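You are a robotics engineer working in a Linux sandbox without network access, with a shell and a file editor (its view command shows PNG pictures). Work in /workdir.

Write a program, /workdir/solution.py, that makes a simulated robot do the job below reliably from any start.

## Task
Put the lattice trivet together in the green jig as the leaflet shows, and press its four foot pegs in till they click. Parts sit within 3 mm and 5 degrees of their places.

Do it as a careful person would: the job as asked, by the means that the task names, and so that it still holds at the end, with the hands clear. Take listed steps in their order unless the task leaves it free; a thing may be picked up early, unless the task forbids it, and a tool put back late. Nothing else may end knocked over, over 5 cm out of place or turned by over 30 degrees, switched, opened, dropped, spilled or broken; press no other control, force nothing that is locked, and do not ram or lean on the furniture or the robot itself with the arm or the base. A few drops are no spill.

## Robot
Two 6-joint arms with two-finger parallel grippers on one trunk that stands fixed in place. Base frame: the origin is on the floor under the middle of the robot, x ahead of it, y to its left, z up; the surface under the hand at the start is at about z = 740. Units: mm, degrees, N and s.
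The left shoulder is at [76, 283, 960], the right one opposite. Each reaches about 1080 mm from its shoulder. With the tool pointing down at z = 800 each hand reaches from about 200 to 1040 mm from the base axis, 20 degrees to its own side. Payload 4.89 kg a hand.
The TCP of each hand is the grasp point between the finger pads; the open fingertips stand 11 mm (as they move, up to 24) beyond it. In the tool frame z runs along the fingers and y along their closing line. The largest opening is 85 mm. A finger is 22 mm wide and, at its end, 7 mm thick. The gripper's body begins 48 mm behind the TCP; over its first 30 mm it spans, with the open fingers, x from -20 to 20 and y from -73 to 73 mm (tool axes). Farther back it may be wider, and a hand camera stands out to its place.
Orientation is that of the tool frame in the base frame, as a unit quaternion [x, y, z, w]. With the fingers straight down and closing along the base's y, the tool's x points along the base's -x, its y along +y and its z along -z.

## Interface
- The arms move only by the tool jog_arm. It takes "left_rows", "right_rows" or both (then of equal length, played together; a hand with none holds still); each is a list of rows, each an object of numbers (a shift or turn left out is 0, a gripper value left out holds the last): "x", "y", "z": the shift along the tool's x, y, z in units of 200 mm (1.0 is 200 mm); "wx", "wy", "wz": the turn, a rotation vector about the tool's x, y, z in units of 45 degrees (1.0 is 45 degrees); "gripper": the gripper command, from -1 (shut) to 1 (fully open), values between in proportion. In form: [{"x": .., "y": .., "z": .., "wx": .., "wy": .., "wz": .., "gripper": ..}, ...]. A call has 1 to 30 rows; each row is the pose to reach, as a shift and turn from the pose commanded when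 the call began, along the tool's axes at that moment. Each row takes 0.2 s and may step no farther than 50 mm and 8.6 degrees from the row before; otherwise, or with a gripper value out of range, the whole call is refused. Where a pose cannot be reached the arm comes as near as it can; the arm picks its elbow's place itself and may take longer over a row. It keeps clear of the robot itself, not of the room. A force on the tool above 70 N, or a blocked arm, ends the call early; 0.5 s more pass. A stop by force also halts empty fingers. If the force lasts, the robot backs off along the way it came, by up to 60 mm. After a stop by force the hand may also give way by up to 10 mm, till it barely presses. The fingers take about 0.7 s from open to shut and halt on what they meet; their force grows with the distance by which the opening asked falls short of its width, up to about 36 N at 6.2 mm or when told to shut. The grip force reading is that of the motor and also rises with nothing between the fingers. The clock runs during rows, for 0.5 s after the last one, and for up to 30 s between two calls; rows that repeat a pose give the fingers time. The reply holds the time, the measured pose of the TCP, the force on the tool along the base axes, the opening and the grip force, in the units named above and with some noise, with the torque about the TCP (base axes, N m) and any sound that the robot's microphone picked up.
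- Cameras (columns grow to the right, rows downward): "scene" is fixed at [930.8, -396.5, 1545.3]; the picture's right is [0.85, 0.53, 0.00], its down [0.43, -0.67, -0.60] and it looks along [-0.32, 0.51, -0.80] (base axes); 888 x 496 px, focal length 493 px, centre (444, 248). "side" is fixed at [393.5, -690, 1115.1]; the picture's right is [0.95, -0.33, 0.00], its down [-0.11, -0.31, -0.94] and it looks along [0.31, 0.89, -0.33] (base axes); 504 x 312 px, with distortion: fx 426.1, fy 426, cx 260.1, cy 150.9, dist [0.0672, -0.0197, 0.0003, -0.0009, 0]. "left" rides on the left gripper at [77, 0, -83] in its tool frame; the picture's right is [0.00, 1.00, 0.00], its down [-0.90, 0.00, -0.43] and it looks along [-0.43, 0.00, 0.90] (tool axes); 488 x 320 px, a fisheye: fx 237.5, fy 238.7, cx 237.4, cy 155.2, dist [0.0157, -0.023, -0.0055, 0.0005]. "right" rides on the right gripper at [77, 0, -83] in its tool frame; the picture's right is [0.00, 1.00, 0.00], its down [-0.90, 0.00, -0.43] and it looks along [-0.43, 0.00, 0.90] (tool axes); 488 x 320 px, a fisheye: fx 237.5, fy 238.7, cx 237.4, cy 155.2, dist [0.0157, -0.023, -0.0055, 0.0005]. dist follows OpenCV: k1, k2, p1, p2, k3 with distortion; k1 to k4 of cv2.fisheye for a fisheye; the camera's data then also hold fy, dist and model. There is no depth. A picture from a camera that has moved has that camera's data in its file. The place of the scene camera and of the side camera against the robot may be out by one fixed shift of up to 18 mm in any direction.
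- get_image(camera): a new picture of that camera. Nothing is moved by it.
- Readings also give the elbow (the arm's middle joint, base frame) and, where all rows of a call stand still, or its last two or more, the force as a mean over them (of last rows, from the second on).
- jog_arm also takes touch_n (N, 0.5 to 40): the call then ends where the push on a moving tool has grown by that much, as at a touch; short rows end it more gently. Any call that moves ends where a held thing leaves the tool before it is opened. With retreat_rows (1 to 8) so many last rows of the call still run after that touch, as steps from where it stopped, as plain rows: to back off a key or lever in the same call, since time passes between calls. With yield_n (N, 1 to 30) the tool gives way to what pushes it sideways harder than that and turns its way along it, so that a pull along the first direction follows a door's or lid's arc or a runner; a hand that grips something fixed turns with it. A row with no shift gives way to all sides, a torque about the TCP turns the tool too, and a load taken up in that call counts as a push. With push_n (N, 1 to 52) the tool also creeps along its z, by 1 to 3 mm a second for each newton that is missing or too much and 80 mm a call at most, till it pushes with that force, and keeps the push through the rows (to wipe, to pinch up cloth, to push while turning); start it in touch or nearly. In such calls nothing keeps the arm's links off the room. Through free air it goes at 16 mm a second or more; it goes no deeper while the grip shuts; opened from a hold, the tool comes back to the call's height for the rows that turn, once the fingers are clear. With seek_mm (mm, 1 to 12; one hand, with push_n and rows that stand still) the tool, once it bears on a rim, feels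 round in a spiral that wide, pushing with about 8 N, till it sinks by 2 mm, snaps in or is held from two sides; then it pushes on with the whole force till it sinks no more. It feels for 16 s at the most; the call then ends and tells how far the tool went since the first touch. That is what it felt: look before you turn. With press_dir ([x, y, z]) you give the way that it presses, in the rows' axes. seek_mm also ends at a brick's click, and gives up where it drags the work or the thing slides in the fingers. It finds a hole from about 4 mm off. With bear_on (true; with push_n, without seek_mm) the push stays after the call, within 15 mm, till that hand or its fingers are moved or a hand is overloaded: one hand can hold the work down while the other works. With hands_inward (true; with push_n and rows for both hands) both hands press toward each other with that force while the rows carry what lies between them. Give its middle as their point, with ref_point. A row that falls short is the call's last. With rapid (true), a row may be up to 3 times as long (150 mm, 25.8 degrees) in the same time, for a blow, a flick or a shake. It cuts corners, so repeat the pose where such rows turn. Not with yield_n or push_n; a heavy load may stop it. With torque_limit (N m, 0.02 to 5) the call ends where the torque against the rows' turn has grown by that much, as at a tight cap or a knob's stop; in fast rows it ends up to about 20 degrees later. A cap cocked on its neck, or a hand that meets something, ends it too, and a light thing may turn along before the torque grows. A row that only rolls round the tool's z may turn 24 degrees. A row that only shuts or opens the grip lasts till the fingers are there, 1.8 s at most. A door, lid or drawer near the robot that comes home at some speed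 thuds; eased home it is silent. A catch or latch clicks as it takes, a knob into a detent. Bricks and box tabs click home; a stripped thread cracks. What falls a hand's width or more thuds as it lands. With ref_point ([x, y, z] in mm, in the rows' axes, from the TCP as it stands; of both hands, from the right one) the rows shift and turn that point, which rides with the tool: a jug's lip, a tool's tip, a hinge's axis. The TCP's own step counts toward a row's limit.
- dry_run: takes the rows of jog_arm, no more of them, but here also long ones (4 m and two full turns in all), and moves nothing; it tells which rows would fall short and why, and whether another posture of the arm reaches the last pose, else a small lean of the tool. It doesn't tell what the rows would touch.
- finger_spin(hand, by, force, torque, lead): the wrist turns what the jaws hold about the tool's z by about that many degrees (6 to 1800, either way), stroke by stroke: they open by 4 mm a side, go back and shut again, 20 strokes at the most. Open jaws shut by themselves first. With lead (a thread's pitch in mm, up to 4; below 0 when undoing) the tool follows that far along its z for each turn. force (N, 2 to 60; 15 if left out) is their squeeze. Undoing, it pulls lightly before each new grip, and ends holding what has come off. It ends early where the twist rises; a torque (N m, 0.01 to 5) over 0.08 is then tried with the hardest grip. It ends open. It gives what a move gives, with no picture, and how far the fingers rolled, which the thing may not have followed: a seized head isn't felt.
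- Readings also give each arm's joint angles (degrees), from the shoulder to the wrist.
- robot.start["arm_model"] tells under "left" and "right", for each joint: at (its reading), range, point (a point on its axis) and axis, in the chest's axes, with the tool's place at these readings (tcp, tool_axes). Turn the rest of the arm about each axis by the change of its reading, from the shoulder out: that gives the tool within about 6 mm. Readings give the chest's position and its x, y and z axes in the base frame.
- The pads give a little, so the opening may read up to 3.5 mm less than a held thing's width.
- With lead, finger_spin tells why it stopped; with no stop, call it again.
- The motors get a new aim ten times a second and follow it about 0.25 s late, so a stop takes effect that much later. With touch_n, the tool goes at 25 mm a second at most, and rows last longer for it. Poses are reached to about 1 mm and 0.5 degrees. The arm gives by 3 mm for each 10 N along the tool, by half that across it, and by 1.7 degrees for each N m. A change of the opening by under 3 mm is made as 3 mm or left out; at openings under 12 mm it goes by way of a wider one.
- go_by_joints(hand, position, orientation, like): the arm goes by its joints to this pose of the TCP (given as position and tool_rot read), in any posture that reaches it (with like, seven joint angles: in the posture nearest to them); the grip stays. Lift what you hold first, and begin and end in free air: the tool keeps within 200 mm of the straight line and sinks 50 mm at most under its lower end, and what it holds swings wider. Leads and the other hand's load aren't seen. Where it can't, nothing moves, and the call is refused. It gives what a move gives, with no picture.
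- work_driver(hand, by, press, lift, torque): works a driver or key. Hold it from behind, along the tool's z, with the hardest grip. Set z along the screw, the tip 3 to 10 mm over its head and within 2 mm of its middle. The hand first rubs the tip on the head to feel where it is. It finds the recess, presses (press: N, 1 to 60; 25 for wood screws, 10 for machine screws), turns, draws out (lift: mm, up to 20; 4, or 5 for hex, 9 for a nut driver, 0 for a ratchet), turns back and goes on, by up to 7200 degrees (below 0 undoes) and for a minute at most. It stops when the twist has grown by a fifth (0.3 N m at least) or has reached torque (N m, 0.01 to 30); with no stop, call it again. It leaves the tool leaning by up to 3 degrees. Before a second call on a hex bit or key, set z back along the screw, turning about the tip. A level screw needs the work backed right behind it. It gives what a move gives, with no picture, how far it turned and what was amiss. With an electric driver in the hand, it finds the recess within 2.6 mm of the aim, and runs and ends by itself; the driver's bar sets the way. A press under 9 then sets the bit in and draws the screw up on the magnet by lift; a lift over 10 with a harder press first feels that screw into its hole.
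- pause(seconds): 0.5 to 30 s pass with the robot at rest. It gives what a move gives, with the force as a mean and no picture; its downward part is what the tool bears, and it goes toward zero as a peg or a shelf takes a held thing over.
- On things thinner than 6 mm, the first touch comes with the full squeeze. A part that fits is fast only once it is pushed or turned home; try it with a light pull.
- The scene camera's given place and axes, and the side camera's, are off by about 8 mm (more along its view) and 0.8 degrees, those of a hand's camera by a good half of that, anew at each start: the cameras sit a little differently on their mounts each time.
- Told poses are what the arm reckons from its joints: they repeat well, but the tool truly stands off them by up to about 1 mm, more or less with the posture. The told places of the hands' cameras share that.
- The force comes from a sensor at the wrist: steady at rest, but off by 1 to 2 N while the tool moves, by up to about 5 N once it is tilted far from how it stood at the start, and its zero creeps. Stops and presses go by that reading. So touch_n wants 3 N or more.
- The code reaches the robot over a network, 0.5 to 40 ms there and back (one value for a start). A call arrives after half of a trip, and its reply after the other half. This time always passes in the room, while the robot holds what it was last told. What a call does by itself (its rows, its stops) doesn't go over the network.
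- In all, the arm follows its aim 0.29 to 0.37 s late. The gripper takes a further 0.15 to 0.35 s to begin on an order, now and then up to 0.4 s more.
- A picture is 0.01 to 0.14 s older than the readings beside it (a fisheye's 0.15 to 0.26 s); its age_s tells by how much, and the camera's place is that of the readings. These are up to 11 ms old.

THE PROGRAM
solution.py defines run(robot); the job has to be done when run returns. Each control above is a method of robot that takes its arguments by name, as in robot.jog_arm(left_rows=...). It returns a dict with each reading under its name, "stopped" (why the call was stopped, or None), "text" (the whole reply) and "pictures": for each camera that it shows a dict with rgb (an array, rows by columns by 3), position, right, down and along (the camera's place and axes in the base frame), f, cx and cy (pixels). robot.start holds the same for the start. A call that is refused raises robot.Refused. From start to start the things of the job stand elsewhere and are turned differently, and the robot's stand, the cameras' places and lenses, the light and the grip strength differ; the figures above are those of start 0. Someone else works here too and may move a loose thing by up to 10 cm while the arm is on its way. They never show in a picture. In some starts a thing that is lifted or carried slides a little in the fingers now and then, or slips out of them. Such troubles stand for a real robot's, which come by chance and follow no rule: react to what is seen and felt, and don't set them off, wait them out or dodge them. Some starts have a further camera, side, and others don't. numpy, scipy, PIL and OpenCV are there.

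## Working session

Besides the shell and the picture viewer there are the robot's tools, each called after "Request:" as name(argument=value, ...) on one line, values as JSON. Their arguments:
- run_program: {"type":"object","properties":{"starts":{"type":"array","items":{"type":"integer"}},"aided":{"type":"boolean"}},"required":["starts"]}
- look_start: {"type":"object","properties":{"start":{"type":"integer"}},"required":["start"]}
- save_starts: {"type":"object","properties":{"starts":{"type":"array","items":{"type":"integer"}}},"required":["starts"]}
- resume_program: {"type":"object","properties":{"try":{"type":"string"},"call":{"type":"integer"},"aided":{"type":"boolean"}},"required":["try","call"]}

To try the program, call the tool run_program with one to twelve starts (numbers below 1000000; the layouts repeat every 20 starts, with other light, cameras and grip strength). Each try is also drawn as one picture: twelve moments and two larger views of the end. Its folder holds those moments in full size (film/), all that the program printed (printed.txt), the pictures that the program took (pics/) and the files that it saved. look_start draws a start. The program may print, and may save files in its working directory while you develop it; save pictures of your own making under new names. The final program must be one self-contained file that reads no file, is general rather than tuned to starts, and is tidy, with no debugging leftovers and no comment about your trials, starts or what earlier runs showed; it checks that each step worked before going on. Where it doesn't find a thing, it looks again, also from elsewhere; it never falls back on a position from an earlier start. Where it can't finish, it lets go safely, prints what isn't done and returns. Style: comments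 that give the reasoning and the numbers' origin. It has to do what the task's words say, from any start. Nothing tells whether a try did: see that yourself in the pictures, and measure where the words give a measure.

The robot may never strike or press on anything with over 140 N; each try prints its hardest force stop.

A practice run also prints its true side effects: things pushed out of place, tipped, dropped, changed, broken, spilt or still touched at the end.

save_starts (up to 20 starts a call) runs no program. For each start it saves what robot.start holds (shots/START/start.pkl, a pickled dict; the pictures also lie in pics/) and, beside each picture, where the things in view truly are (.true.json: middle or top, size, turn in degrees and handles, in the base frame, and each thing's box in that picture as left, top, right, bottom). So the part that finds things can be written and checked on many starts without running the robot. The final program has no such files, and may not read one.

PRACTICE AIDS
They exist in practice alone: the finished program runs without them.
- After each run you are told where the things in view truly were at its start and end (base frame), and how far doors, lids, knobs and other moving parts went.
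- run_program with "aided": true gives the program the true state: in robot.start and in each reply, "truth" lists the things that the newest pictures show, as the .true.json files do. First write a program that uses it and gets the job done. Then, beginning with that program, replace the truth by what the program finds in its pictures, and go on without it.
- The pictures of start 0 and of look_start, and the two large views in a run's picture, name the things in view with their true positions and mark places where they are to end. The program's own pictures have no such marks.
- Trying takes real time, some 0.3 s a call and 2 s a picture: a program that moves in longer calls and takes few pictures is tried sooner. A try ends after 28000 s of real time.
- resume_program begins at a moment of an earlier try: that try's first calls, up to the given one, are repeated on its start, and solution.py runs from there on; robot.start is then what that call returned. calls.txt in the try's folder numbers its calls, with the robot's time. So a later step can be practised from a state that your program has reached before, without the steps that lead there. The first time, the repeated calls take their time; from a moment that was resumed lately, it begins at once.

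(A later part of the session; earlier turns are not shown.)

```bash
cd /workdir; cmp solution.py /tmp/solution_033.py && echo same; wc -l solution.py src/*; ls runs | tail -15
```

```text
same
  1826 solution.py
   280 src/a_model.py
   372 src/b_vision.py
   211 src/c_arm.py
   256 src/d_plan.py
   730 src/e_job.py
  3675 total
032_start225
032_start226
032_start227
034_start232
034_start233
034_start234
034_start235
034_start236
034_start237
034_start238
034_start239
034_start240
034_start241
034_start242
034_start243
```

```bash
cd /workdir; sed -n 1,520p src/e_job.py
```

```text
# ------------------------------------------------------------------- the job

class GiveUp(Exception):
    """The job can't be finished."""


CATCH = 6           # a peg stops up to so far above its seat, on its catch or on the lower slat
DRILLED = 0.06      # hole contrast: a plain slat shows none, a drilled one 0.12 and more
SEATED = 2.2        # touch is true to 1.2 mm, and the lowest rim is 4 mm above a seat
SPARE_TRIES = 24    # two for each step


class Job:
    def __init__(self, robot):
        self.robot = robot
        self.arms = left, right = Arm(robot, 'left'), Arm(robot, 'right')
        left.partner, right.partner = right, left
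        self.arm = None                 # the one at work; the other is parked
        self.jig = None
        self.parts, self.racks = [], []
        self.in_work = None             # the part whose step is under way
        self.lost = []                  # parts taken out of the model, to be found anew
        self.only_pressed = False       # that step had left the part lying and only pressed it

    def run(self):
        self.find_jig()
        for arm in sorted(self.arms, key=lambda arm: arm is not self.arm):
            self.calibrate(arm)
            self.take_stock()
        inspected = False
        for _ in range(len(STEPS) + SPARE_TRIES):
            try:
                if self.in_work:
                    self.start_over()
                for stuff in ENTRY:
                    while self.missing(stuff):
                        self.search(stuff)
                if self.to_do():
                    self.install(*self.to_do()[0])
                elif inspected:
                    return
                else:
                    inspected = True
                    self.inspect()
            except Trouble as trouble:
                print(f'{trouble}; trying again')
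        raise GiveUp('too many tries failed')

    # ---- the model

    def scene(self):
        if self.jig is None:
            return []
        board = Part('board', self.jig.pose.levelled(self.jig.pose.p[2]))
        return [self.jig, board] + self.racks + self.parts

    def seated(self, stuff=None):
        return [part for part in self.parts if part.place and stuff in (None, part.stuff)]

    def loose(self, stuff):
        return [part for part in self.parts if not part.place and part.stuff == stuff]

    def missing(self, stuff):
        return 4 - sum(part.stuff == stuff for part in self.parts)

    def forget(self, part):
        self.parts.remove(part)
        self.lost.append(part)

    def to_do(self):
        filled = [part.place for part in self.seated()]
        return [step for step in STEPS if step[2] not in filled]

    def board(self):
        return self.arm.level - JIG_HEIGHT

    def planner(self, part):
        return Planner(self.jig, self.scene(), part)

    def move_jig(self, pose):
        self.jig.pose = pose
        for part in self.seated():
            part.pose = pose @ part.place

    def look(self):
        """A picture from the working hand, its colours balanced on the bare board."""
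        arm, view = self.arm, self.arm.look()
        if self.jig:
            side = np.arange(120, BOARD_Y[1], 10)
            board = grid(range(-100, 190, 10), np.r_[-side, side], [-JIG_HEIGHT])
            uv = view.project(self.jig.pose(board))[None]
            free = usable(view, draw(view, [])[2]).astype(np.float32)
            colours = sample(view.rgb, uv)[sample(free, uv, outside=0) > 0.9]
            if len(colours) > 150:
                arm.gain = COLOURS['board'][0] / np.maximum(np.median(colours, axis=0), 10)
        view.rgb = view.rgb * arm.gain.astype(np.float32)
        return view

    # ---- moving the empty hand

    def travel(self, goal, gap):
        """Go to a pose over the top of everything on the board."""
        arm = self.arm
        safe = (self.jig.pose.p[2] if self.jig else TABLE + 50) + 80
        over = [pose.raised(max(safe - pose.p[2], 0)) for pose in (arm.aim, goal)]
        if arm.aim.p[2] < safe - 1 and abs(gap - arm.gap) > 3:
            arm.go(over[0], settle=0)       # the fingers change only in free air
        arm.go(*over, goal, gap=gap, settle=2)

    def use(self, arm):
        if arm is not self.arm:
            arm.partner.park()
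            self.arm = arm

    def nearest_first(self, *points):
        """The arms, by their distance from these points. A change of arms counts as 60 mm."""
        def distance(arm):
            far = np.linalg.norm(np.array(points)[:, :2] - arm.pivots[0, :2], axis=1).max()
            return far + 60 * (arm is not self.arm)
        return sorted(self.arms, key=distance)

    def view_of(self, point, height, yaw=0, lean=0):
        """The working hand's view of a point, leaning more if it is far. None if out of reach."""
        floor = self.jig and Floor(self.jig, self.scene())
        for more in (0, 15, 30):
            R = attitude(yaw * (1 - more / 45), lean + more)
            eye, along = self.arm.camera.p, self.arm.camera.R[:, 2]
            goal = Pose(point - R @ (eye + along * (height - eye[2]) / along[2]), R)
            clear = not floor or floor.allows(goal) and floor.clearance(goal(hand_points(85))) > 20
            if clear and self.arm.reaches(goal):
                self.travel(goal, gap=85)
                return self.look()
        return None

    def views_of(self, point, height, sides=(-110, 0, 110)):
        """Views of a point from different sides, for its height to show."""
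        self.use(self.nearest_first(point)[0])
        views = [self.view_of(point, height, yaw, 10) for yaw in sides]
        return [view for view in views if view]

    def sweep(self, points, first):
        """Views from high over these points, those near `first` first."""
        for point in sorted(points, key=lambda point: np.linalg.norm(point - first)):
            self.use(self.nearest_first(point)[0])
            view = self.view_of(point, 210)
            if view:
                yield point, view

    # ---- finding the jig

    def find_jig(self):
        level = TABLE + BOARD_HEIGHT + JIG_HEIGHT
        middle = np.array([650, 0, level])                  # of the arms' reach
        first = [(middle, [View(picture) for picture in self.robot.start['pictures'].values()])]
        table = grid((450, 620, 790), (-450, -225, 0, 225, 450), [level])
        later = ((point, [view]) for point, view in self.sweep(table, middle))
        for point, views in itertools.chain(first, later):
            for _, pose in spots(views, [], 'jig', [level], point[:2], (450, 650))[:2]:
                self.use(self.nearest_first(pose.p)[0])
                view = self.view_of(pose.p, 150)
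                closer = view and spots([view], [], 'jig', [level], pose.p[:2], (220, 220))
                pose = closer and self.locate(view, closer[0][1])
                if pose:
                    self.jig = Part('jig', pose.levelled(pose.p[2]))
                    return
        raise GiveUp('the green jig was not found')

    @staticmethod
    def locate(view, guess):
        """The empty jig's pose by one view, or None. A raw camera may be 20 mm off the guess."""
        results = []
        for shift in sorted(grid((0, -12, 12), (0, -12, 12), [0]), key=np.linalg.norm):
            jig = Part('jig', Pose(guess.p + shift, guess.R))
            results.append((fit([view], [], jig, (20, 20, 20, 3, 3, 5), (12, 6, 4, 2)), jig.pose))
            if results[-1][0] > 0.8:
                break
        support, pose = max(results, key=lambda result: result[0])
        print('      locate', len(results), '%.2f' % support)  #DBG
        return pose if support > 0.5 else None

    def calibrate(self, arm):
        """Find how the camera sits on the hand, from five views of the empty jig.

        Its told pose is off by some 5 mm and 0.5 degrees. Turned and leaned views
        agree on the jig's place only with that error taken out.
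        """
        self.use(arm)
        jig, sights = self.jig, []
        for height, yaw, lean in ((110, 0, 0), (70, 80, 0), (70, -80, 0), (70, 0, 22), (80, 0, -15),
                                  (100, 50, 15), (100, -50, 15), (120, 110, 0), (120, -110, 0)):
            view = len(sights) < 5 and self.view_of(jig.pose.p, height, yaw, lean)
            seen = view and self.locate(view, jig.pose)
            if seen:
                sights.append((view.pose, view.pose.inv() @ seen))
        if len(sights) < 4:
            raise GiveUp(f'the {arm.side} camera does not show the jig clearly')
        corners = grid(both(70), both(70), [0])

        def misses(x):
            true = Pose(x[6:9], turn(z=x[9]))(corners)
            apart = [(told.nudged(x[:6]) @ seen)(corners) - true for told, seen in sights]
            return np.r_[np.ravel(apart), x[:3] / 30, x[3:6] / 5]       # the error is small

        guess = np.r_[np.zeros(6), jig.pose.p, jig.pose.yaw()]
        x = least_squares(misses, guess, loss='soft_l1', f_scale=0.3).x
        arm.camera, arm.level = arm.camera.nudged(x[:6]), x[8]
        jig.pose = Pose(x[6:9], turn(z=x[9]))
        print('calib', arm.side, x, len(sights), 'rms %.2f' % np.sqrt(np.mean(misses(x) ** 2)))  #DBG

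    def check_jig(self, views):
        """Fit the jig with what is seated in it. It has some play, and the board is loose."""
        level = self.jig.pose.levelled(self.arm.level)

        def fits(guess, sigma, reaches):
            self.move_jig(guess)
            support = fit(views, self.scene(), self.jig, sigma, reaches, riders=self.seated())
            print('      jig', (level.inv() @ self.jig.pose).vector(), '%.2f' % support)  #DBG
            return support > 0.45

        if fits(level, (3, 3, 1, 0.3, 0.3, 1), (4, 2)):
            return
        found = spots(views, [], 'jig', [level.p[2]], level.p[:2], (250, 250))[:1]
        if not any(fits(guess, (20, 20, 1, 0.3, 0.3, 5), (16, 8, 4, 2))
                   for guess in [level] + [pose for _, pose in found]):
            self.move_jig(level)
            raise Trouble('the jig does not show where it was')
        moved = self.jig.pose.levelled(level.p[2]) @ level.inv()
        if np.linalg.norm(self.jig.pose.p - level.p) > 4:       # beyond its play: the board moved
            for part in self.racks + self.parts:
                if not part.place:
                    part.pose = moved @ part.pose

    def check_seated(self, views):
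        """What doesn't show in its seat counts as loose, and its step is done anew."""
        for part in self.seated():
            shown, drawn = agreement(views, self.scene(), part)
            drawn > 100 and shown < 0.1 * drawn and print('      seated?', part.name, part.place.p[:2], '%.0f of %.0f' % (shown, drawn))  #DBG
            if drawn > 100 and shown < -0.1 * drawn:
                part.place = None
                raise Trouble(f'a {part.name} does not show in its place')

    def check_loose(self, views):
        """A falling part may have pushed other slats: follow those, and forget any that is gone."""
        for slat in self.loose('walnut') + self.loose('maple'):
            before, (shown, drawn) = slat.pose, agreement(views, self.scene(), slat)
            if drawn < 1000:                # under a third of it is in view
                continue
            support = fit(views, self.scene(), slat, (6, 6, 0, 0, 0, 4), (10, 4, 2), axes=np.eye(3))
            better = agreement(views, self.scene(), slat)[0] > max(shown, 0) + 0.08 * drawn
            # One view is true to 3 mm.
            moved = np.abs(slat.pose(slat.outline()) - before(slat.outline())).max() > 3
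            (better and moved or shown < 0) and print('      loose', slat.name, '%.2f %.0f of %.0f' % (support, shown, drawn), better, slat.pose.p - before.p)  #DBG
            if not (support > 0.5 and better and moved):
                slat.pose = before
                if shown < -0.1 * drawn:
                    self.forget(slat)

    def inspect(self):
        views = self.views_of(self.jig.pose.p, 130)
        self.check_jig(views)
        self.check_seated(views)

    # ---- finding the parts

    def identify(self, views, stuff, top, jumbled):
        """Model the part whose top is seen about there. A jumbled one may lie any way."""
        part, floor = Part(stuff, top), Floor(self.jig, self.scene())
        if stuff == 'peg':
            guesses, sigma = [top.raised(-HEAD_HEIGHT / 2)], (5, 5, 5, 15, 15, 0)
            if jumbled:
                guesses += [top.raised(-3).turned(x=180)] + [
                    top.raised(-3).turned(z=heading).turned(x=tilt)
                    for tilt in (90, 50, 120) for heading in range(0, 360, 30)]
        else:
            rolls, sigma = range(-180, 180, 45 if jumbled else 90), (8, 6, 2, 1, 0.5, 4)
            guesses = [top.raised(-HEIGHT / 2).turned(x=roll) for roll in rolls]
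            if jumbled:
                guesses += [floor.bear(part, pose) for pose in guesses]
                sigma = 8, 6, 6, 15, 5, 4

        def choose(poses, reaches):
            # A slat seldom turns right over, so that needs the better fit.
            weights = [1 - abs(roll_of(pose)) / 1500 * (stuff != 'peg') for pose in poses]
            return fit_best(views, self.scene(), part, list(zip(weights, poses)), sigma, reaches)

        support = choose(guesses, (10, 5, 2) if jumbled else (6, 3, 2))
        if jumbled and stuff != 'peg':      # its long edges may fit, but a notch or a face off
            others = grid((0, -PITCH / 2, PITCH / 2), [0], [0], (0, 90, 180, -90), [0], [0])
            support = choose([part.pose.nudged(other) for other in others], (6, 3, 2))
        shown, drawn = agreement(views, self.scene(), part)
        print('    identify', stuff, '%.2f' % support, '%.0f/%.0f' % (shown, drawn), self.say(part, views), 'roll %.0f' % roll_of(part.pose), stuff != 'peg' and hole_contrast(views, self.scene(), part))  #DBG
        # Some pose of a thing as small as a peg fits many a dark spot, so that has to show more.
        if support < 0.25 or shown < (0.15 if stuff == 'peg' and jumbled else 0.05) * drawn:
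            return
        lost = [other for other in self.lost if other.stuff == stuff]
        if lost:                            # it is most likely the nearest of those
            same = min(lost, key=lambda other: np.linalg.norm(other.pose.p - part.pose.p))
            self.lost.remove(same)
            part.holes_seen = np.clip(same.holes_seen, -4, 4)
            part.found_twice = np.linalg.norm(same.pose.p - part.pose.p) < 3
        self.parts.append(part)
        self.square_up(part, floor)
        self.judge_holes(views, part, 0.3 if jumbled else 1)

    def judge_holes(self, views, part, weight):
        """Add what the views show of a slat's holes. The likeliest two of a wood are drilled."""
        if part.stuff == 'peg':
            return
        contrast = hole_contrast(views, self.scene(), part)
        if contrast is not None and tilt_of(part.pose) < 45:
            part.holes_seen += weight * np.clip(contrast / DRILLED - 1, -1, 1)
        slats = [slat for slat in self.parts if slat.stuff == part.stuff]
        for rank, slat in enumerate(sorted(slats, key=lambda slat: -slat.holes_seen)):
            slat.drilled = rank < 2

    def square_up(self, part, floor):
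        """What stands nearly upright in the rack, or lies nearly flat, does so exactly."""
        pose, ground = part.pose, floor(part.pose.p) + self.board() - floor.board
        height, tilt = pose.p[2] - ground, tilt_of(pose)
        if ground > self.board() + 1:
            return
        if part.stuff != 'peg':
            propped = abs(pose.R[2, 0]) > 0.02 and floor(pose(part.outline())).max() > floor(pose.p)
            if tilt < 15 and not propped and abs(height - HEIGHT / 2) < 6:
                part.pose = pose.levelled(ground + HEIGHT / 2)
        elif tilt < 20 and abs(height - RACKED) < 4:
            part.pose = pose.levelled(ground + RACKED)
            rack = Pose((*pose.p[:2], ground + RACK_HEIGHT), self.jig.pose.R)
            self.racks.append(Part('rack', rack))
        elif abs(tilt - 90) < 12 and abs(height - HEAD) < 3:
            heading = np.degrees(np.arctan2(pose.R[1, 2], pose.R[0, 2]))
            part.pose = Pose((*pose.p[:2], ground + HEAD), turn(z=heading) @ turn(y=90))

    def take_stock(self):
        """Find the parts on the working arm's half of the board."""
        side = self.arm.sign
        points = self.jig.pose([(-10, side * 245, 0), (120, side * 260, 0), (160, side * 80, 0)])
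        views = list(filter(None, [self.view_of(point, 150) for point in points]))
        middle = self.jig.pose((np.mean(BOARD_X), side * BOARD_Y[1] / 2, 0))[:2]
        for stuff in ENTRY:
            level = self.board() + (RACKED + HEAD_HEIGHT / 2 if stuff == 'peg' else HEIGHT)
            for score, top in spots(views, self.scene(), stuff, [level], middle, (260, 260)):
                x, y, _ = self.jig.pose.inv()(top.p)
                on_this_half = BOARD_X[0] < x < BOARD_X[1] and side * y > 0
                if score > 0.4 and on_this_half and self.missing(stuff):
                    self.identify(views, stuff, top, jumbled=False)

    def search(self, stuff):
        """Find a part that the model lacks: where it was lost first, then all over the board."""
        near = next((part for part in self.lost if part.stuff == stuff), self.jig).pose.p
        levels = self.board() + np.arange(-7, 56, 6.2)
        lacking, floor = self.missing(stuff), Floor(self.jig, self.scene())
        # A part may be moved by 100 mm, and a peg may roll. But behind the board stands the
        # leaflet, with pictures of the parts, and beyond its ends lie other wooden things.
        lo, hi = np.transpose([BOARD_X, BOARD_Y]) + [(-300, -150), (100, 150)]

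        def candidates(views, point, half):
            area = point[:2], (half, half)
            found = views and spots(views, self.scene(), stuff, levels, *area, floor)
            print('    spots', [('%.2f' % s, np.round(self.jig.pose.inv()(p.p))) for s, p in found[:4]])  #DBG
            # A peg's spot scores 1/3 where it is merely hidden.
            return [top for score, top in found[:3] if score > (0.36 if stuff == 'peg' else 0.25)
                    and np.all(np.abs(2 * self.jig.pose.inv()(top.p)[:2] - lo - hi) < hi - lo)]

        board = self.jig.pose(grid((-250, -70, 130), (-330, -110, 110, 330), [0]))
        later = (top.p for point, view in self.sweep(board, near)
                 for top in candidates([view], point, 250))
        for point in itertools.chain([np.r_[near[:2], self.arm.level]], later):
            views = self.views_of(point, 130)
            for top in candidates(views, point, 200):
                if stuff == 'peg' or np.linalg.norm(top.p[:2] - point[:2]) > 50:
                    # The area has to hold all of the part, with some of its surroundings.
                    height, half = (70, 40) if stuff == 'peg' else (130, LENGTH / 2 + 50)
                    closer = self.views_of(top.p, height)
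                    for top in candidates(closer, top.p, half)[:1]:
                        self.identify(closer, stuff, top, jumbled=True)
                else:
                    self.identify(views, stuff, top, jumbled=True)
                if self.missing(stuff) < lacking:
                    return
        raise GiveUp(f'a {stuff} part was not found')

    # ---- handling a part

    def pick(self, part, place):
        """Look at the part from just short of the grasp, and take it."""
        for _ in range(3):
            arms = self.nearest_first(part.pose.p, self.jig.pose(place.p))
            plan = self.planner(part).grasp(arms, place)
            if plan is None:
                self.drag(part)
                raise Trouble(f'the {part.name} lay where no hand could take it')
            arm, grasp, opening = plan
            self.use(arm)
            self.travel((part.pose @ grasp).backed(35), gap=opening)
            # One view says little of height and tilt, so only the place and heading are fitted.
            views, before = [self.look()], part.pose
            support = fit(views, self.scene(), part, (6, 6, 0, 0, 0, 3), (10, 4, 2), axes=np.eye(3))
            shown, drawn = agreement(views, self.scene(), part)
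            print('    pick', '%.0f/%.0f' % (shown, drawn), arm.side, angles_of((part.pose @ grasp).R), grasp.p, opening, 'moved', (before.inv() @ part.pose).vector(), '%.2f' % support, self.say(part, views))  #DBG
            if shown <= (0.15 if support < 0.4 else -0.1) * drawn:
                part.pose = before
                if not part.found_twice:    # else this one view is at fault; the fingers will tell
                    raise Trouble(f'the {part.name} is not where it was')
            if np.linalg.norm(part.pose.p - before.p) < 6:
                break
        askew, drilled = tilt_of(part.pose) > 2, part.drilled
        self.judge_holes(views, part, 0.3 if askew else 2)
        if part.drilled != drilled:
            raise Trouble(f'seen from close by, that one is a {part.name}')
        arm.take(part, part.pose @ grasp)
        if askew:                           # the jaws may have turned it another way than reckoned
            arm.go(arm.aim.raised(25), step=8, settle=2)
            self.check_load(self.look(), in_doubt=True)

    def carry(self, goal):
        """Lift the load straight up, then take it along a low route at 75 mm/s."""
        arm = self.arm
        path = self.planner(arm.load).route(arm, goal)
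        if path is None:
            raise Trouble(f'there is no way to carry the {arm.load.name}')
        rows = path[:1]
        for pose, following in zip(path, path[1:]):
            step = (rows[-1].inv() @ following).vector()
            if np.linalg.norm(step[:3]) > 15 or np.linalg.norm(step[3:]) > 6:
                rows.append(pose)
        print('    route', [np.round(self.jig.pose.inv()(p(arm.held.p))) for p in path[::15]])  #DBG
        arm.go(*rows, path[-1], goal, step=15, settle=2)

    def check_load(self, view, in_doubt):
        """Measure how the part sits in the fingers.

        The grasp tells its depth and swing better than one picture does. So they are
        fitted only in doubt, and changed only where that explains the picture clearly better.
        """
        arm, part = self.arm, self.arm.load
        scene, peg = self.scene(), part.stuff == 'peg'
        grasped, reaches = arm.pose @ arm.held, (4, 2) if peg else (8, 4, 2)
        axes = arm.pose.R @ arm.plumb       # y across the jaws, z upright when the part was taken
        best = 0.25, grasped                # with less support than that, the picture says nothing

        def consider(shifts, sigma, margin):
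            nonlocal best
            guesses = [(1 - 0.004 * np.abs(v).sum(),
                        Pose(grasped.p + axes @ v[:3], turn(*axes @ v[3:]) @ grasped.R))
                       for v in shifts]
            support = fit_best([view], scene, part, guesses, sigma, reaches, axes=axes)
            print('      load', len(shifts), (part.pose.p - grasped.p) @ axes, turn_of(part.pose.R @ grasped.R.T) @ axes, '%.2f' % support, self.say(part, [view]), 'gap', arm.gap)  #DBG
            if support > best[0] + margin:
                best = support, part.pose

        consider(np.zeros((1, 6)), (3, 1, 0, 0.3, 0, 0.5), 0)
        # A peg is dark in the hand's shadow, so little of its outline may show though all is well.
        if in_doubt or best[0] < 0.4 and not peg:
            consider(np.zeros((1, 6)), (3, 1, 2, 0.5, 5, 0.5), 0.06)
            if best[0] < 0.4:
                rolls = [0] if peg else (0, -25, 25)
                consider(grid((0, -6, 6), [0], (0, -5), rolls, (0, -8, 8, -20, 20), [0]),
                         (4, 1, 3, 10 * (not peg), 6, 1), 0.1)
        part.pose = best[1]
        if part.pose is grasped and not peg:
            raise Trouble(f'the {part.name} does not sit in the fingers as it should')
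        arm.held = arm.pose.inv() @ part.pose

    def mates(self, part, place):
        """The seated slats that this part has to fit."""
        if part.stuff == 'peg':
            return [mate for mate in self.seated('maple') if mate.place.p[1] == place.p[1]]
        return self.seated('walnut') if part.stuff == 'maple' else []

    def sight(self, place, in_doubt=False):
        """The tool pose that seats the held part, by a picture of both it and its place."""
        arm, part, view = self.arm, self.arm.load, self.look()
        self.check_jig([view])
        self.check_load(view, in_doubt)
        self.check_seated([view])
        # What is seated has 0.5 mm of play, so aim midway between where the mates really are.
        shifts = []
        for mate in self.mates(part, place):
            fit([view], self.scene(), mate, (0.5, 0.5, 0.1, 0.1, 0.1, 0.2), (3, 2))
            shifts.append((self.jig.pose.inv() @ mate.pose @ mate.place.inv())(place.p) - place.p)
        if shifts:
            place = Pose(place.p + (np.max(shifts, 0) + np.min(shifts, 0)) * (0.5, 0.5, 0), place.R)
        tool = self.planner(part).way_in(arm, arm.held, place, allowed=GUIDED[part.stuff])
        if tool is None:
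            raise Trouble(f'the {part.name} has slid too far in the fingers')
        return tool

    def lower(self, tool):
        """Let the held part down toward a tool pose. Gives how far above that it touches."""
        arm = self.arm
        over = tool.raised(ENTRY[arm.load.stuff] + 4)
        arm.go(arm.aim.raised(max(over.p[2] - arm.aim.p[2], 0)), over, step=3)
        arm.feel(tool.raised(-3), 6)
        print('      lower %.1f' % (arm.pose.p[2] - tool.p[2]), (arm.pose.p - tool.p)[:2])  #DBG
        return arm.pose.p[2] - tool.p[2]

    def find_hole(self, tool):
        """Set the held peg down here and all round till it sinks in, or else where it got lowest.

        Rubbing its flat tip over the rim would tip it in the fingers. Its bevel leads it
        in from about 1 mm off, so the spots are 2 mm apart.
        """
        ring = [Pose(tool.p + 2 * turn(z=angle)[:, 0], tool.R) for angle in range(0, 360, 60)]
        heights = {}
        for spot in [tool] + ring:
            heights[spot] = self.lower(spot)
            if heights[spot] < STEM_LENGTH - 4:     # past the bevel
                return
        self.lower(min(heights, key=heights.get))

    def seat(self, place):
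        """Lower the held part into its place. If it stops on a rim, feel round and look again."""
        arm, part = self.arm, self.arm.load
        entry = ENTRY[part.stuff]
        home = CATCH * (part.stuff == 'peg') + 1.5
        tool = self.sight(place)
        # The same picture would err the same way, so later tries step 1 mm to each side.
```

```bash
cd /workdir; sed -n 520,730p src/e_job.py
```

```text
        # The same picture would err the same way, so later tries step 1 mm to each side.
        for attempt, offset in enumerate(((0, 0), (0, 0), (1, 0), (-1, 0), (0, 1), (0, -1))):
            arm.go(tool.raised(entry + 6), step=5, settle=2)
            tool = self.sight(place, in_doubt=attempt > 0)
            tool = Pose(tool.p + (*offset, 0), tool.R)
            if part.stuff == 'peg':
                self.find_hole(tool)
            else:
                self.lower(tool)
            t1 = arm.pose.p[2] - tool.p[2]  #DBG
            for force, wiggle in ((6, 0), (5, 2.5), (5, 2.5)):
                arm.bear(force, wiggle)
                left = arm.pose.p[2] - tool.p[2]
                print('    touch', attempt, wiggle, '%.1f %.1f' % (t1, left), (arm.pose.p - tool.p)[:2], arm.heard)  #DBG
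                if left < home:
                    return
            # It is in, too, if the hand has landed first. And a part may have slid 3 mm down the
            # fingers: if it stops that high once more, the press will tell.
            landing = -self.planner(part).hand_clearance(tool, arm.gap)
            if left < landing + 1.5 or attempt and left < home + 2.5:
                return
            if left > entry + 1:            # it bears on the rim, which tells how low it hangs
                arm.held = arm.pose.inv() @ (arm.pose @ arm.held).raised(entry - left)
                tool = tool.raised(left - entry)
            arm.go(arm.aim.raised(tool.p[2] + entry + 6 - arm.aim.p[2]), step=5, settle=0)
        for mate in self.mates(part, place):    # the fault may be theirs: check them anew
            mate.place = None
        raise Trouble(f'the {part.name} does not go in')

    def hand_over(self):
        """Pass the held slat to the other hand, where that turns it nearer to upright."""
        giver, taker, part = self.arm, self.arm.partner, self.arm.load
        poses = self.planner(part).handover(giver, giver.held)
        if poses is None:
            return
        self.carry(poses[0])
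        part.pose = giver.pose @ giver.held
        print('    hand over', giver.side, angles_of(poses[0].R), np.round(poses[0].p), np.round(poses[1].p))  #DBG
        try:
            taker.go(poses[1].backed(60), gap=HEIGHT + AIR)
            taker.take(part, poses[1])
            giver.load, self.arm = None, taker
        finally:
            self.arm.partner.release(HEIGHT + AIR, back=60)
            self.arm.partner.park()

    def put_down(self):
        """Lay the held part on the board, to take it anew."""
        arm, part = self.arm, self.arm.load
        part.pose = arm.pose @ arm.held
        tool = self.planner(part).rest(arm, arm.held)
        if tool is None:
            tool = arm.aim                  # lower it where it is
        else:
            self.carry(tool.raised(CLEARANCE))
        print('    put down', angles_of(tool.R), np.round(self.jig.pose.inv()(tool(arm.held.p))))  #DBG
        arm.feel(tool.raised(-60), 4, step=2.5)
        arm.release(width_of(part, arm.held) + AIR)

    def fingertips_at(self, point, heading):
        """The tool pose that sets the shut fingertips on a point, lengthwise along `heading`."""
        arm = self.arm
        # Of the two ways round, take the one nearer to both the present yaw and none.
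        handy = angles_of(arm.aim.R)[0] / 2
        yaw = min((heading - 180, heading, heading + 180), key=lambda yaw: abs(yaw - handy))
        for lean in (0, 10, 20):
            R = attitude(yaw, lean)
            tips = hand_points(0) @ R.T
            tool = Pose(point - tips[tips[:, 2] < tips[:, 2].min() + 1].mean(0), R)
            if arm.reaches(tool):
                break
        return tool

    def drag(self, part):
        """Draw a part that is hemmed in toward free space, with the shut fingertips on its top."""
        shift = self.planner(part).way_out()
        print('    drag', shift)  #DBG
        if shift is None:
            return
        self.use(self.nearest_first(part.pose.p)[0])
        tool = self.fingertips_at(part.pose.p, np.degrees(np.arctan2(shift[1], shift[0])))
        self.travel(tool.raised(35), gap=0)
        self.arm.feel(tool, 4, step=4)
        self.arm.go(Pose(self.arm.aim.p + shift, tool.R), step=4,
                    push_n=4, press_dir=(-tool.R[2]).tolist())
        part.pose = Pose(part.pose.p + shift, part.pose.R)

    def press(self, point, heading, force, wiggle=0):
        """Press on a point with the shut fingertips. Gives how far above it they stop."""
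        arm, tool = self.arm, self.fingertips_at(point, heading)
        high = max(arm.aim.p[2], tool.p[2] + 20)
        over = [pose.raised(high - pose.p[2]) for pose in (arm.aim, tool)]
        arm.go(*over, tool.raised(ENTRY['peg']), gap=0, step=25)
        touched = arm.feel(tool.raised(-4), 6, step=4)
        if touched and arm.pose.p[2] - tool.p[2] < 13:      # what stands higher isn't started
            arm.bear(force, wiggle)
        left = arm.pose.p[2] - tool.p[2] + 0.7              # the shut fingertips give that much
        print('    press %.1f' % left, arm.gap, arm.reply[arm.side + '_contact_force'], arm.reply['stopped'])  #DBG
        arm.go(tool.raised(20), step=10, settle=0)
        return left

    def press_slat(self, place):
        """Press a slat down on both sides of its middle. Gives how far it stands proud."""
        pose = self.jig.pose @ place
        points = pose([(x, 0, HEIGHT / 2) for x in both(PITCH)])
        for force, wiggle in ((8, 0), (8, 2.5), (20, 0)):
            proud = max((self.press(point, pose.yaw(), force, wiggle) for point in points), key=abs)
            if not SEATED < proud < 12:
                break
        return proud

    def press_peg(self, peg, place):
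        """Press a peg till it clicks, which takes 15 to 20 N. Gives how far it stands proud."""
        arm, top = self.arm, (self.jig.pose @ place)((0, 0, HEAD_HEIGHT / 2))
        for force, wiggle in ((28, 0), (20, 2), (40, 0)):
            proud = self.press(top, 0, force, wiggle)
            if arm.clicked or not -SEATED < proud < 13:
                break
        if arm.clicked or abs(proud) > SEATED:
            return proud
        # No click was heard, yet it feels home: a picture has to say so too.
        arm.go(arm.aim, gap=RELEASED + 20, settle=2)
        views = [self.look()]
        self.check_jig(views)
        pose = self.jig.pose @ place
        guesses = [(1, pose.raised(dz)) for dz in (0, 4, 8)]
        support = fit_best(views, self.scene(), peg, guesses, (0.5, 0.5, 2, 1, 1, 0), (4, 2))
        print('    peg after', peg.pose.p - pose.p, '%.2f' % support, self.say(peg, views))  #DBG
        return max(proud, peg.pose.p[2] - pose.p[2])

    def is_started(self, part, place):
        """Whether a part lies so well on its place that a press may bring it home."""
        off = (self.jig.pose @ place).inv() @ part.pose
        if part.stuff == 'peg':
            in_line = np.hypot(*off((0, 0, -STEM_LENGTH))[:2]) < STEM
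            return in_line and tilt_of(off) < 15 and off.p[2] < 14
        in_line = np.hypot(*off.p[:2]) < 2.5 and abs(wrap(off.yaw(), 180)) < 1.5
        return in_line and tilt_of(off) < 8 and off.p[2] < 4

    def bring(self, part, place):
        """Take a loose part and put it into its place."""
        self.pick(part, place)
        tool = self.planner(part).way_in(self.arm, self.arm.held, place)
        if tool is None:
            raise Trouble(f'the {part.name} has to be laid down and taken anew')
        self.carry(tool.raised(ENTRY[part.stuff] + CLEARANCE))
        self.seat(place)
        self.arm.release()

    def install(self, stuff, drilled, place):
        """One step of the leaflet, with the nearest such part, or one that lies on others."""
        goal = self.jig.pose(place.p)
        parts = [part for part in self.loose(stuff) if part.drilled == drilled]
        part = min(parts, key=lambda part: np.linalg.norm(part.pose.p - goal) - 30 * part.pose.p[2])
        self.in_work = part
        print('==', part.name, place.p[:2], 'time', self.arm.reply['time'])  #DBG
        for arm in self.arms:
            arm.clicked = False
        self.only_pressed = not self.only_pressed and self.is_started(part, place)
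        if self.only_pressed:
            self.use(self.nearest_first(goal)[0])
        else:
            self.bring(part, place)
        proud = self.press_peg(part, place) if stuff == 'peg' else self.press_slat(place)
        if abs(proud) > SEATED:
            raise Trouble(f'the {part.name} is {proud:.0f} mm off its seat')
        part.place, part.pose = place, self.jig.pose @ place
        part.holes_seen = np.inf if drilled else -np.inf
        self.in_work, self.only_pressed = None, False

    def start_over(self):
        """After a failed step: empty the hand, forget where the part lies, and look round."""
        self.free_hand()
        part, self.in_work = self.in_work, None
        self.forget(part)
        self.check_jig(self.views_of(self.jig.pose.p, 130, sides=[0]))
        self.check_loose(self.views_of(part.pose.p, 130, sides=[0]))

    def free_hand(self):
        for step in (self.hand_over, self.put_down):
            try:
                if self.arm.load:
                    step()
            except Trouble as trouble:
                print(trouble)
        arm = self.arm
        if arm.load or STEM < arm.gap < RELEASED - 3:
            arm.release()
        arm.go(arm.aim.backed(30), step=10, settle=0)

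    def withdraw(self):
        """Lay down whatever is held, and take both hands clear."""
        for step in [self.free_hand] * bool(self.arm) + [arm.park for arm in self.arms]:
            try:
                step()
            except Trouble as trouble:
                print(trouble)


def run(robot):
    job = Job(robot)
    try:
        job.run()
    except (GiveUp, Trouble) as reason:
        print(f'Stopped: {reason}')
    finally:
        job.withdraw()
    for stuff, drilled, place in job.to_do():
        print(f'Not done: the {name_of(stuff, drilled)} at {place.p[:2].tolist()} in the jig')
    if not job.to_do():
        print('The trivet is together and its four pegs are home.')
```

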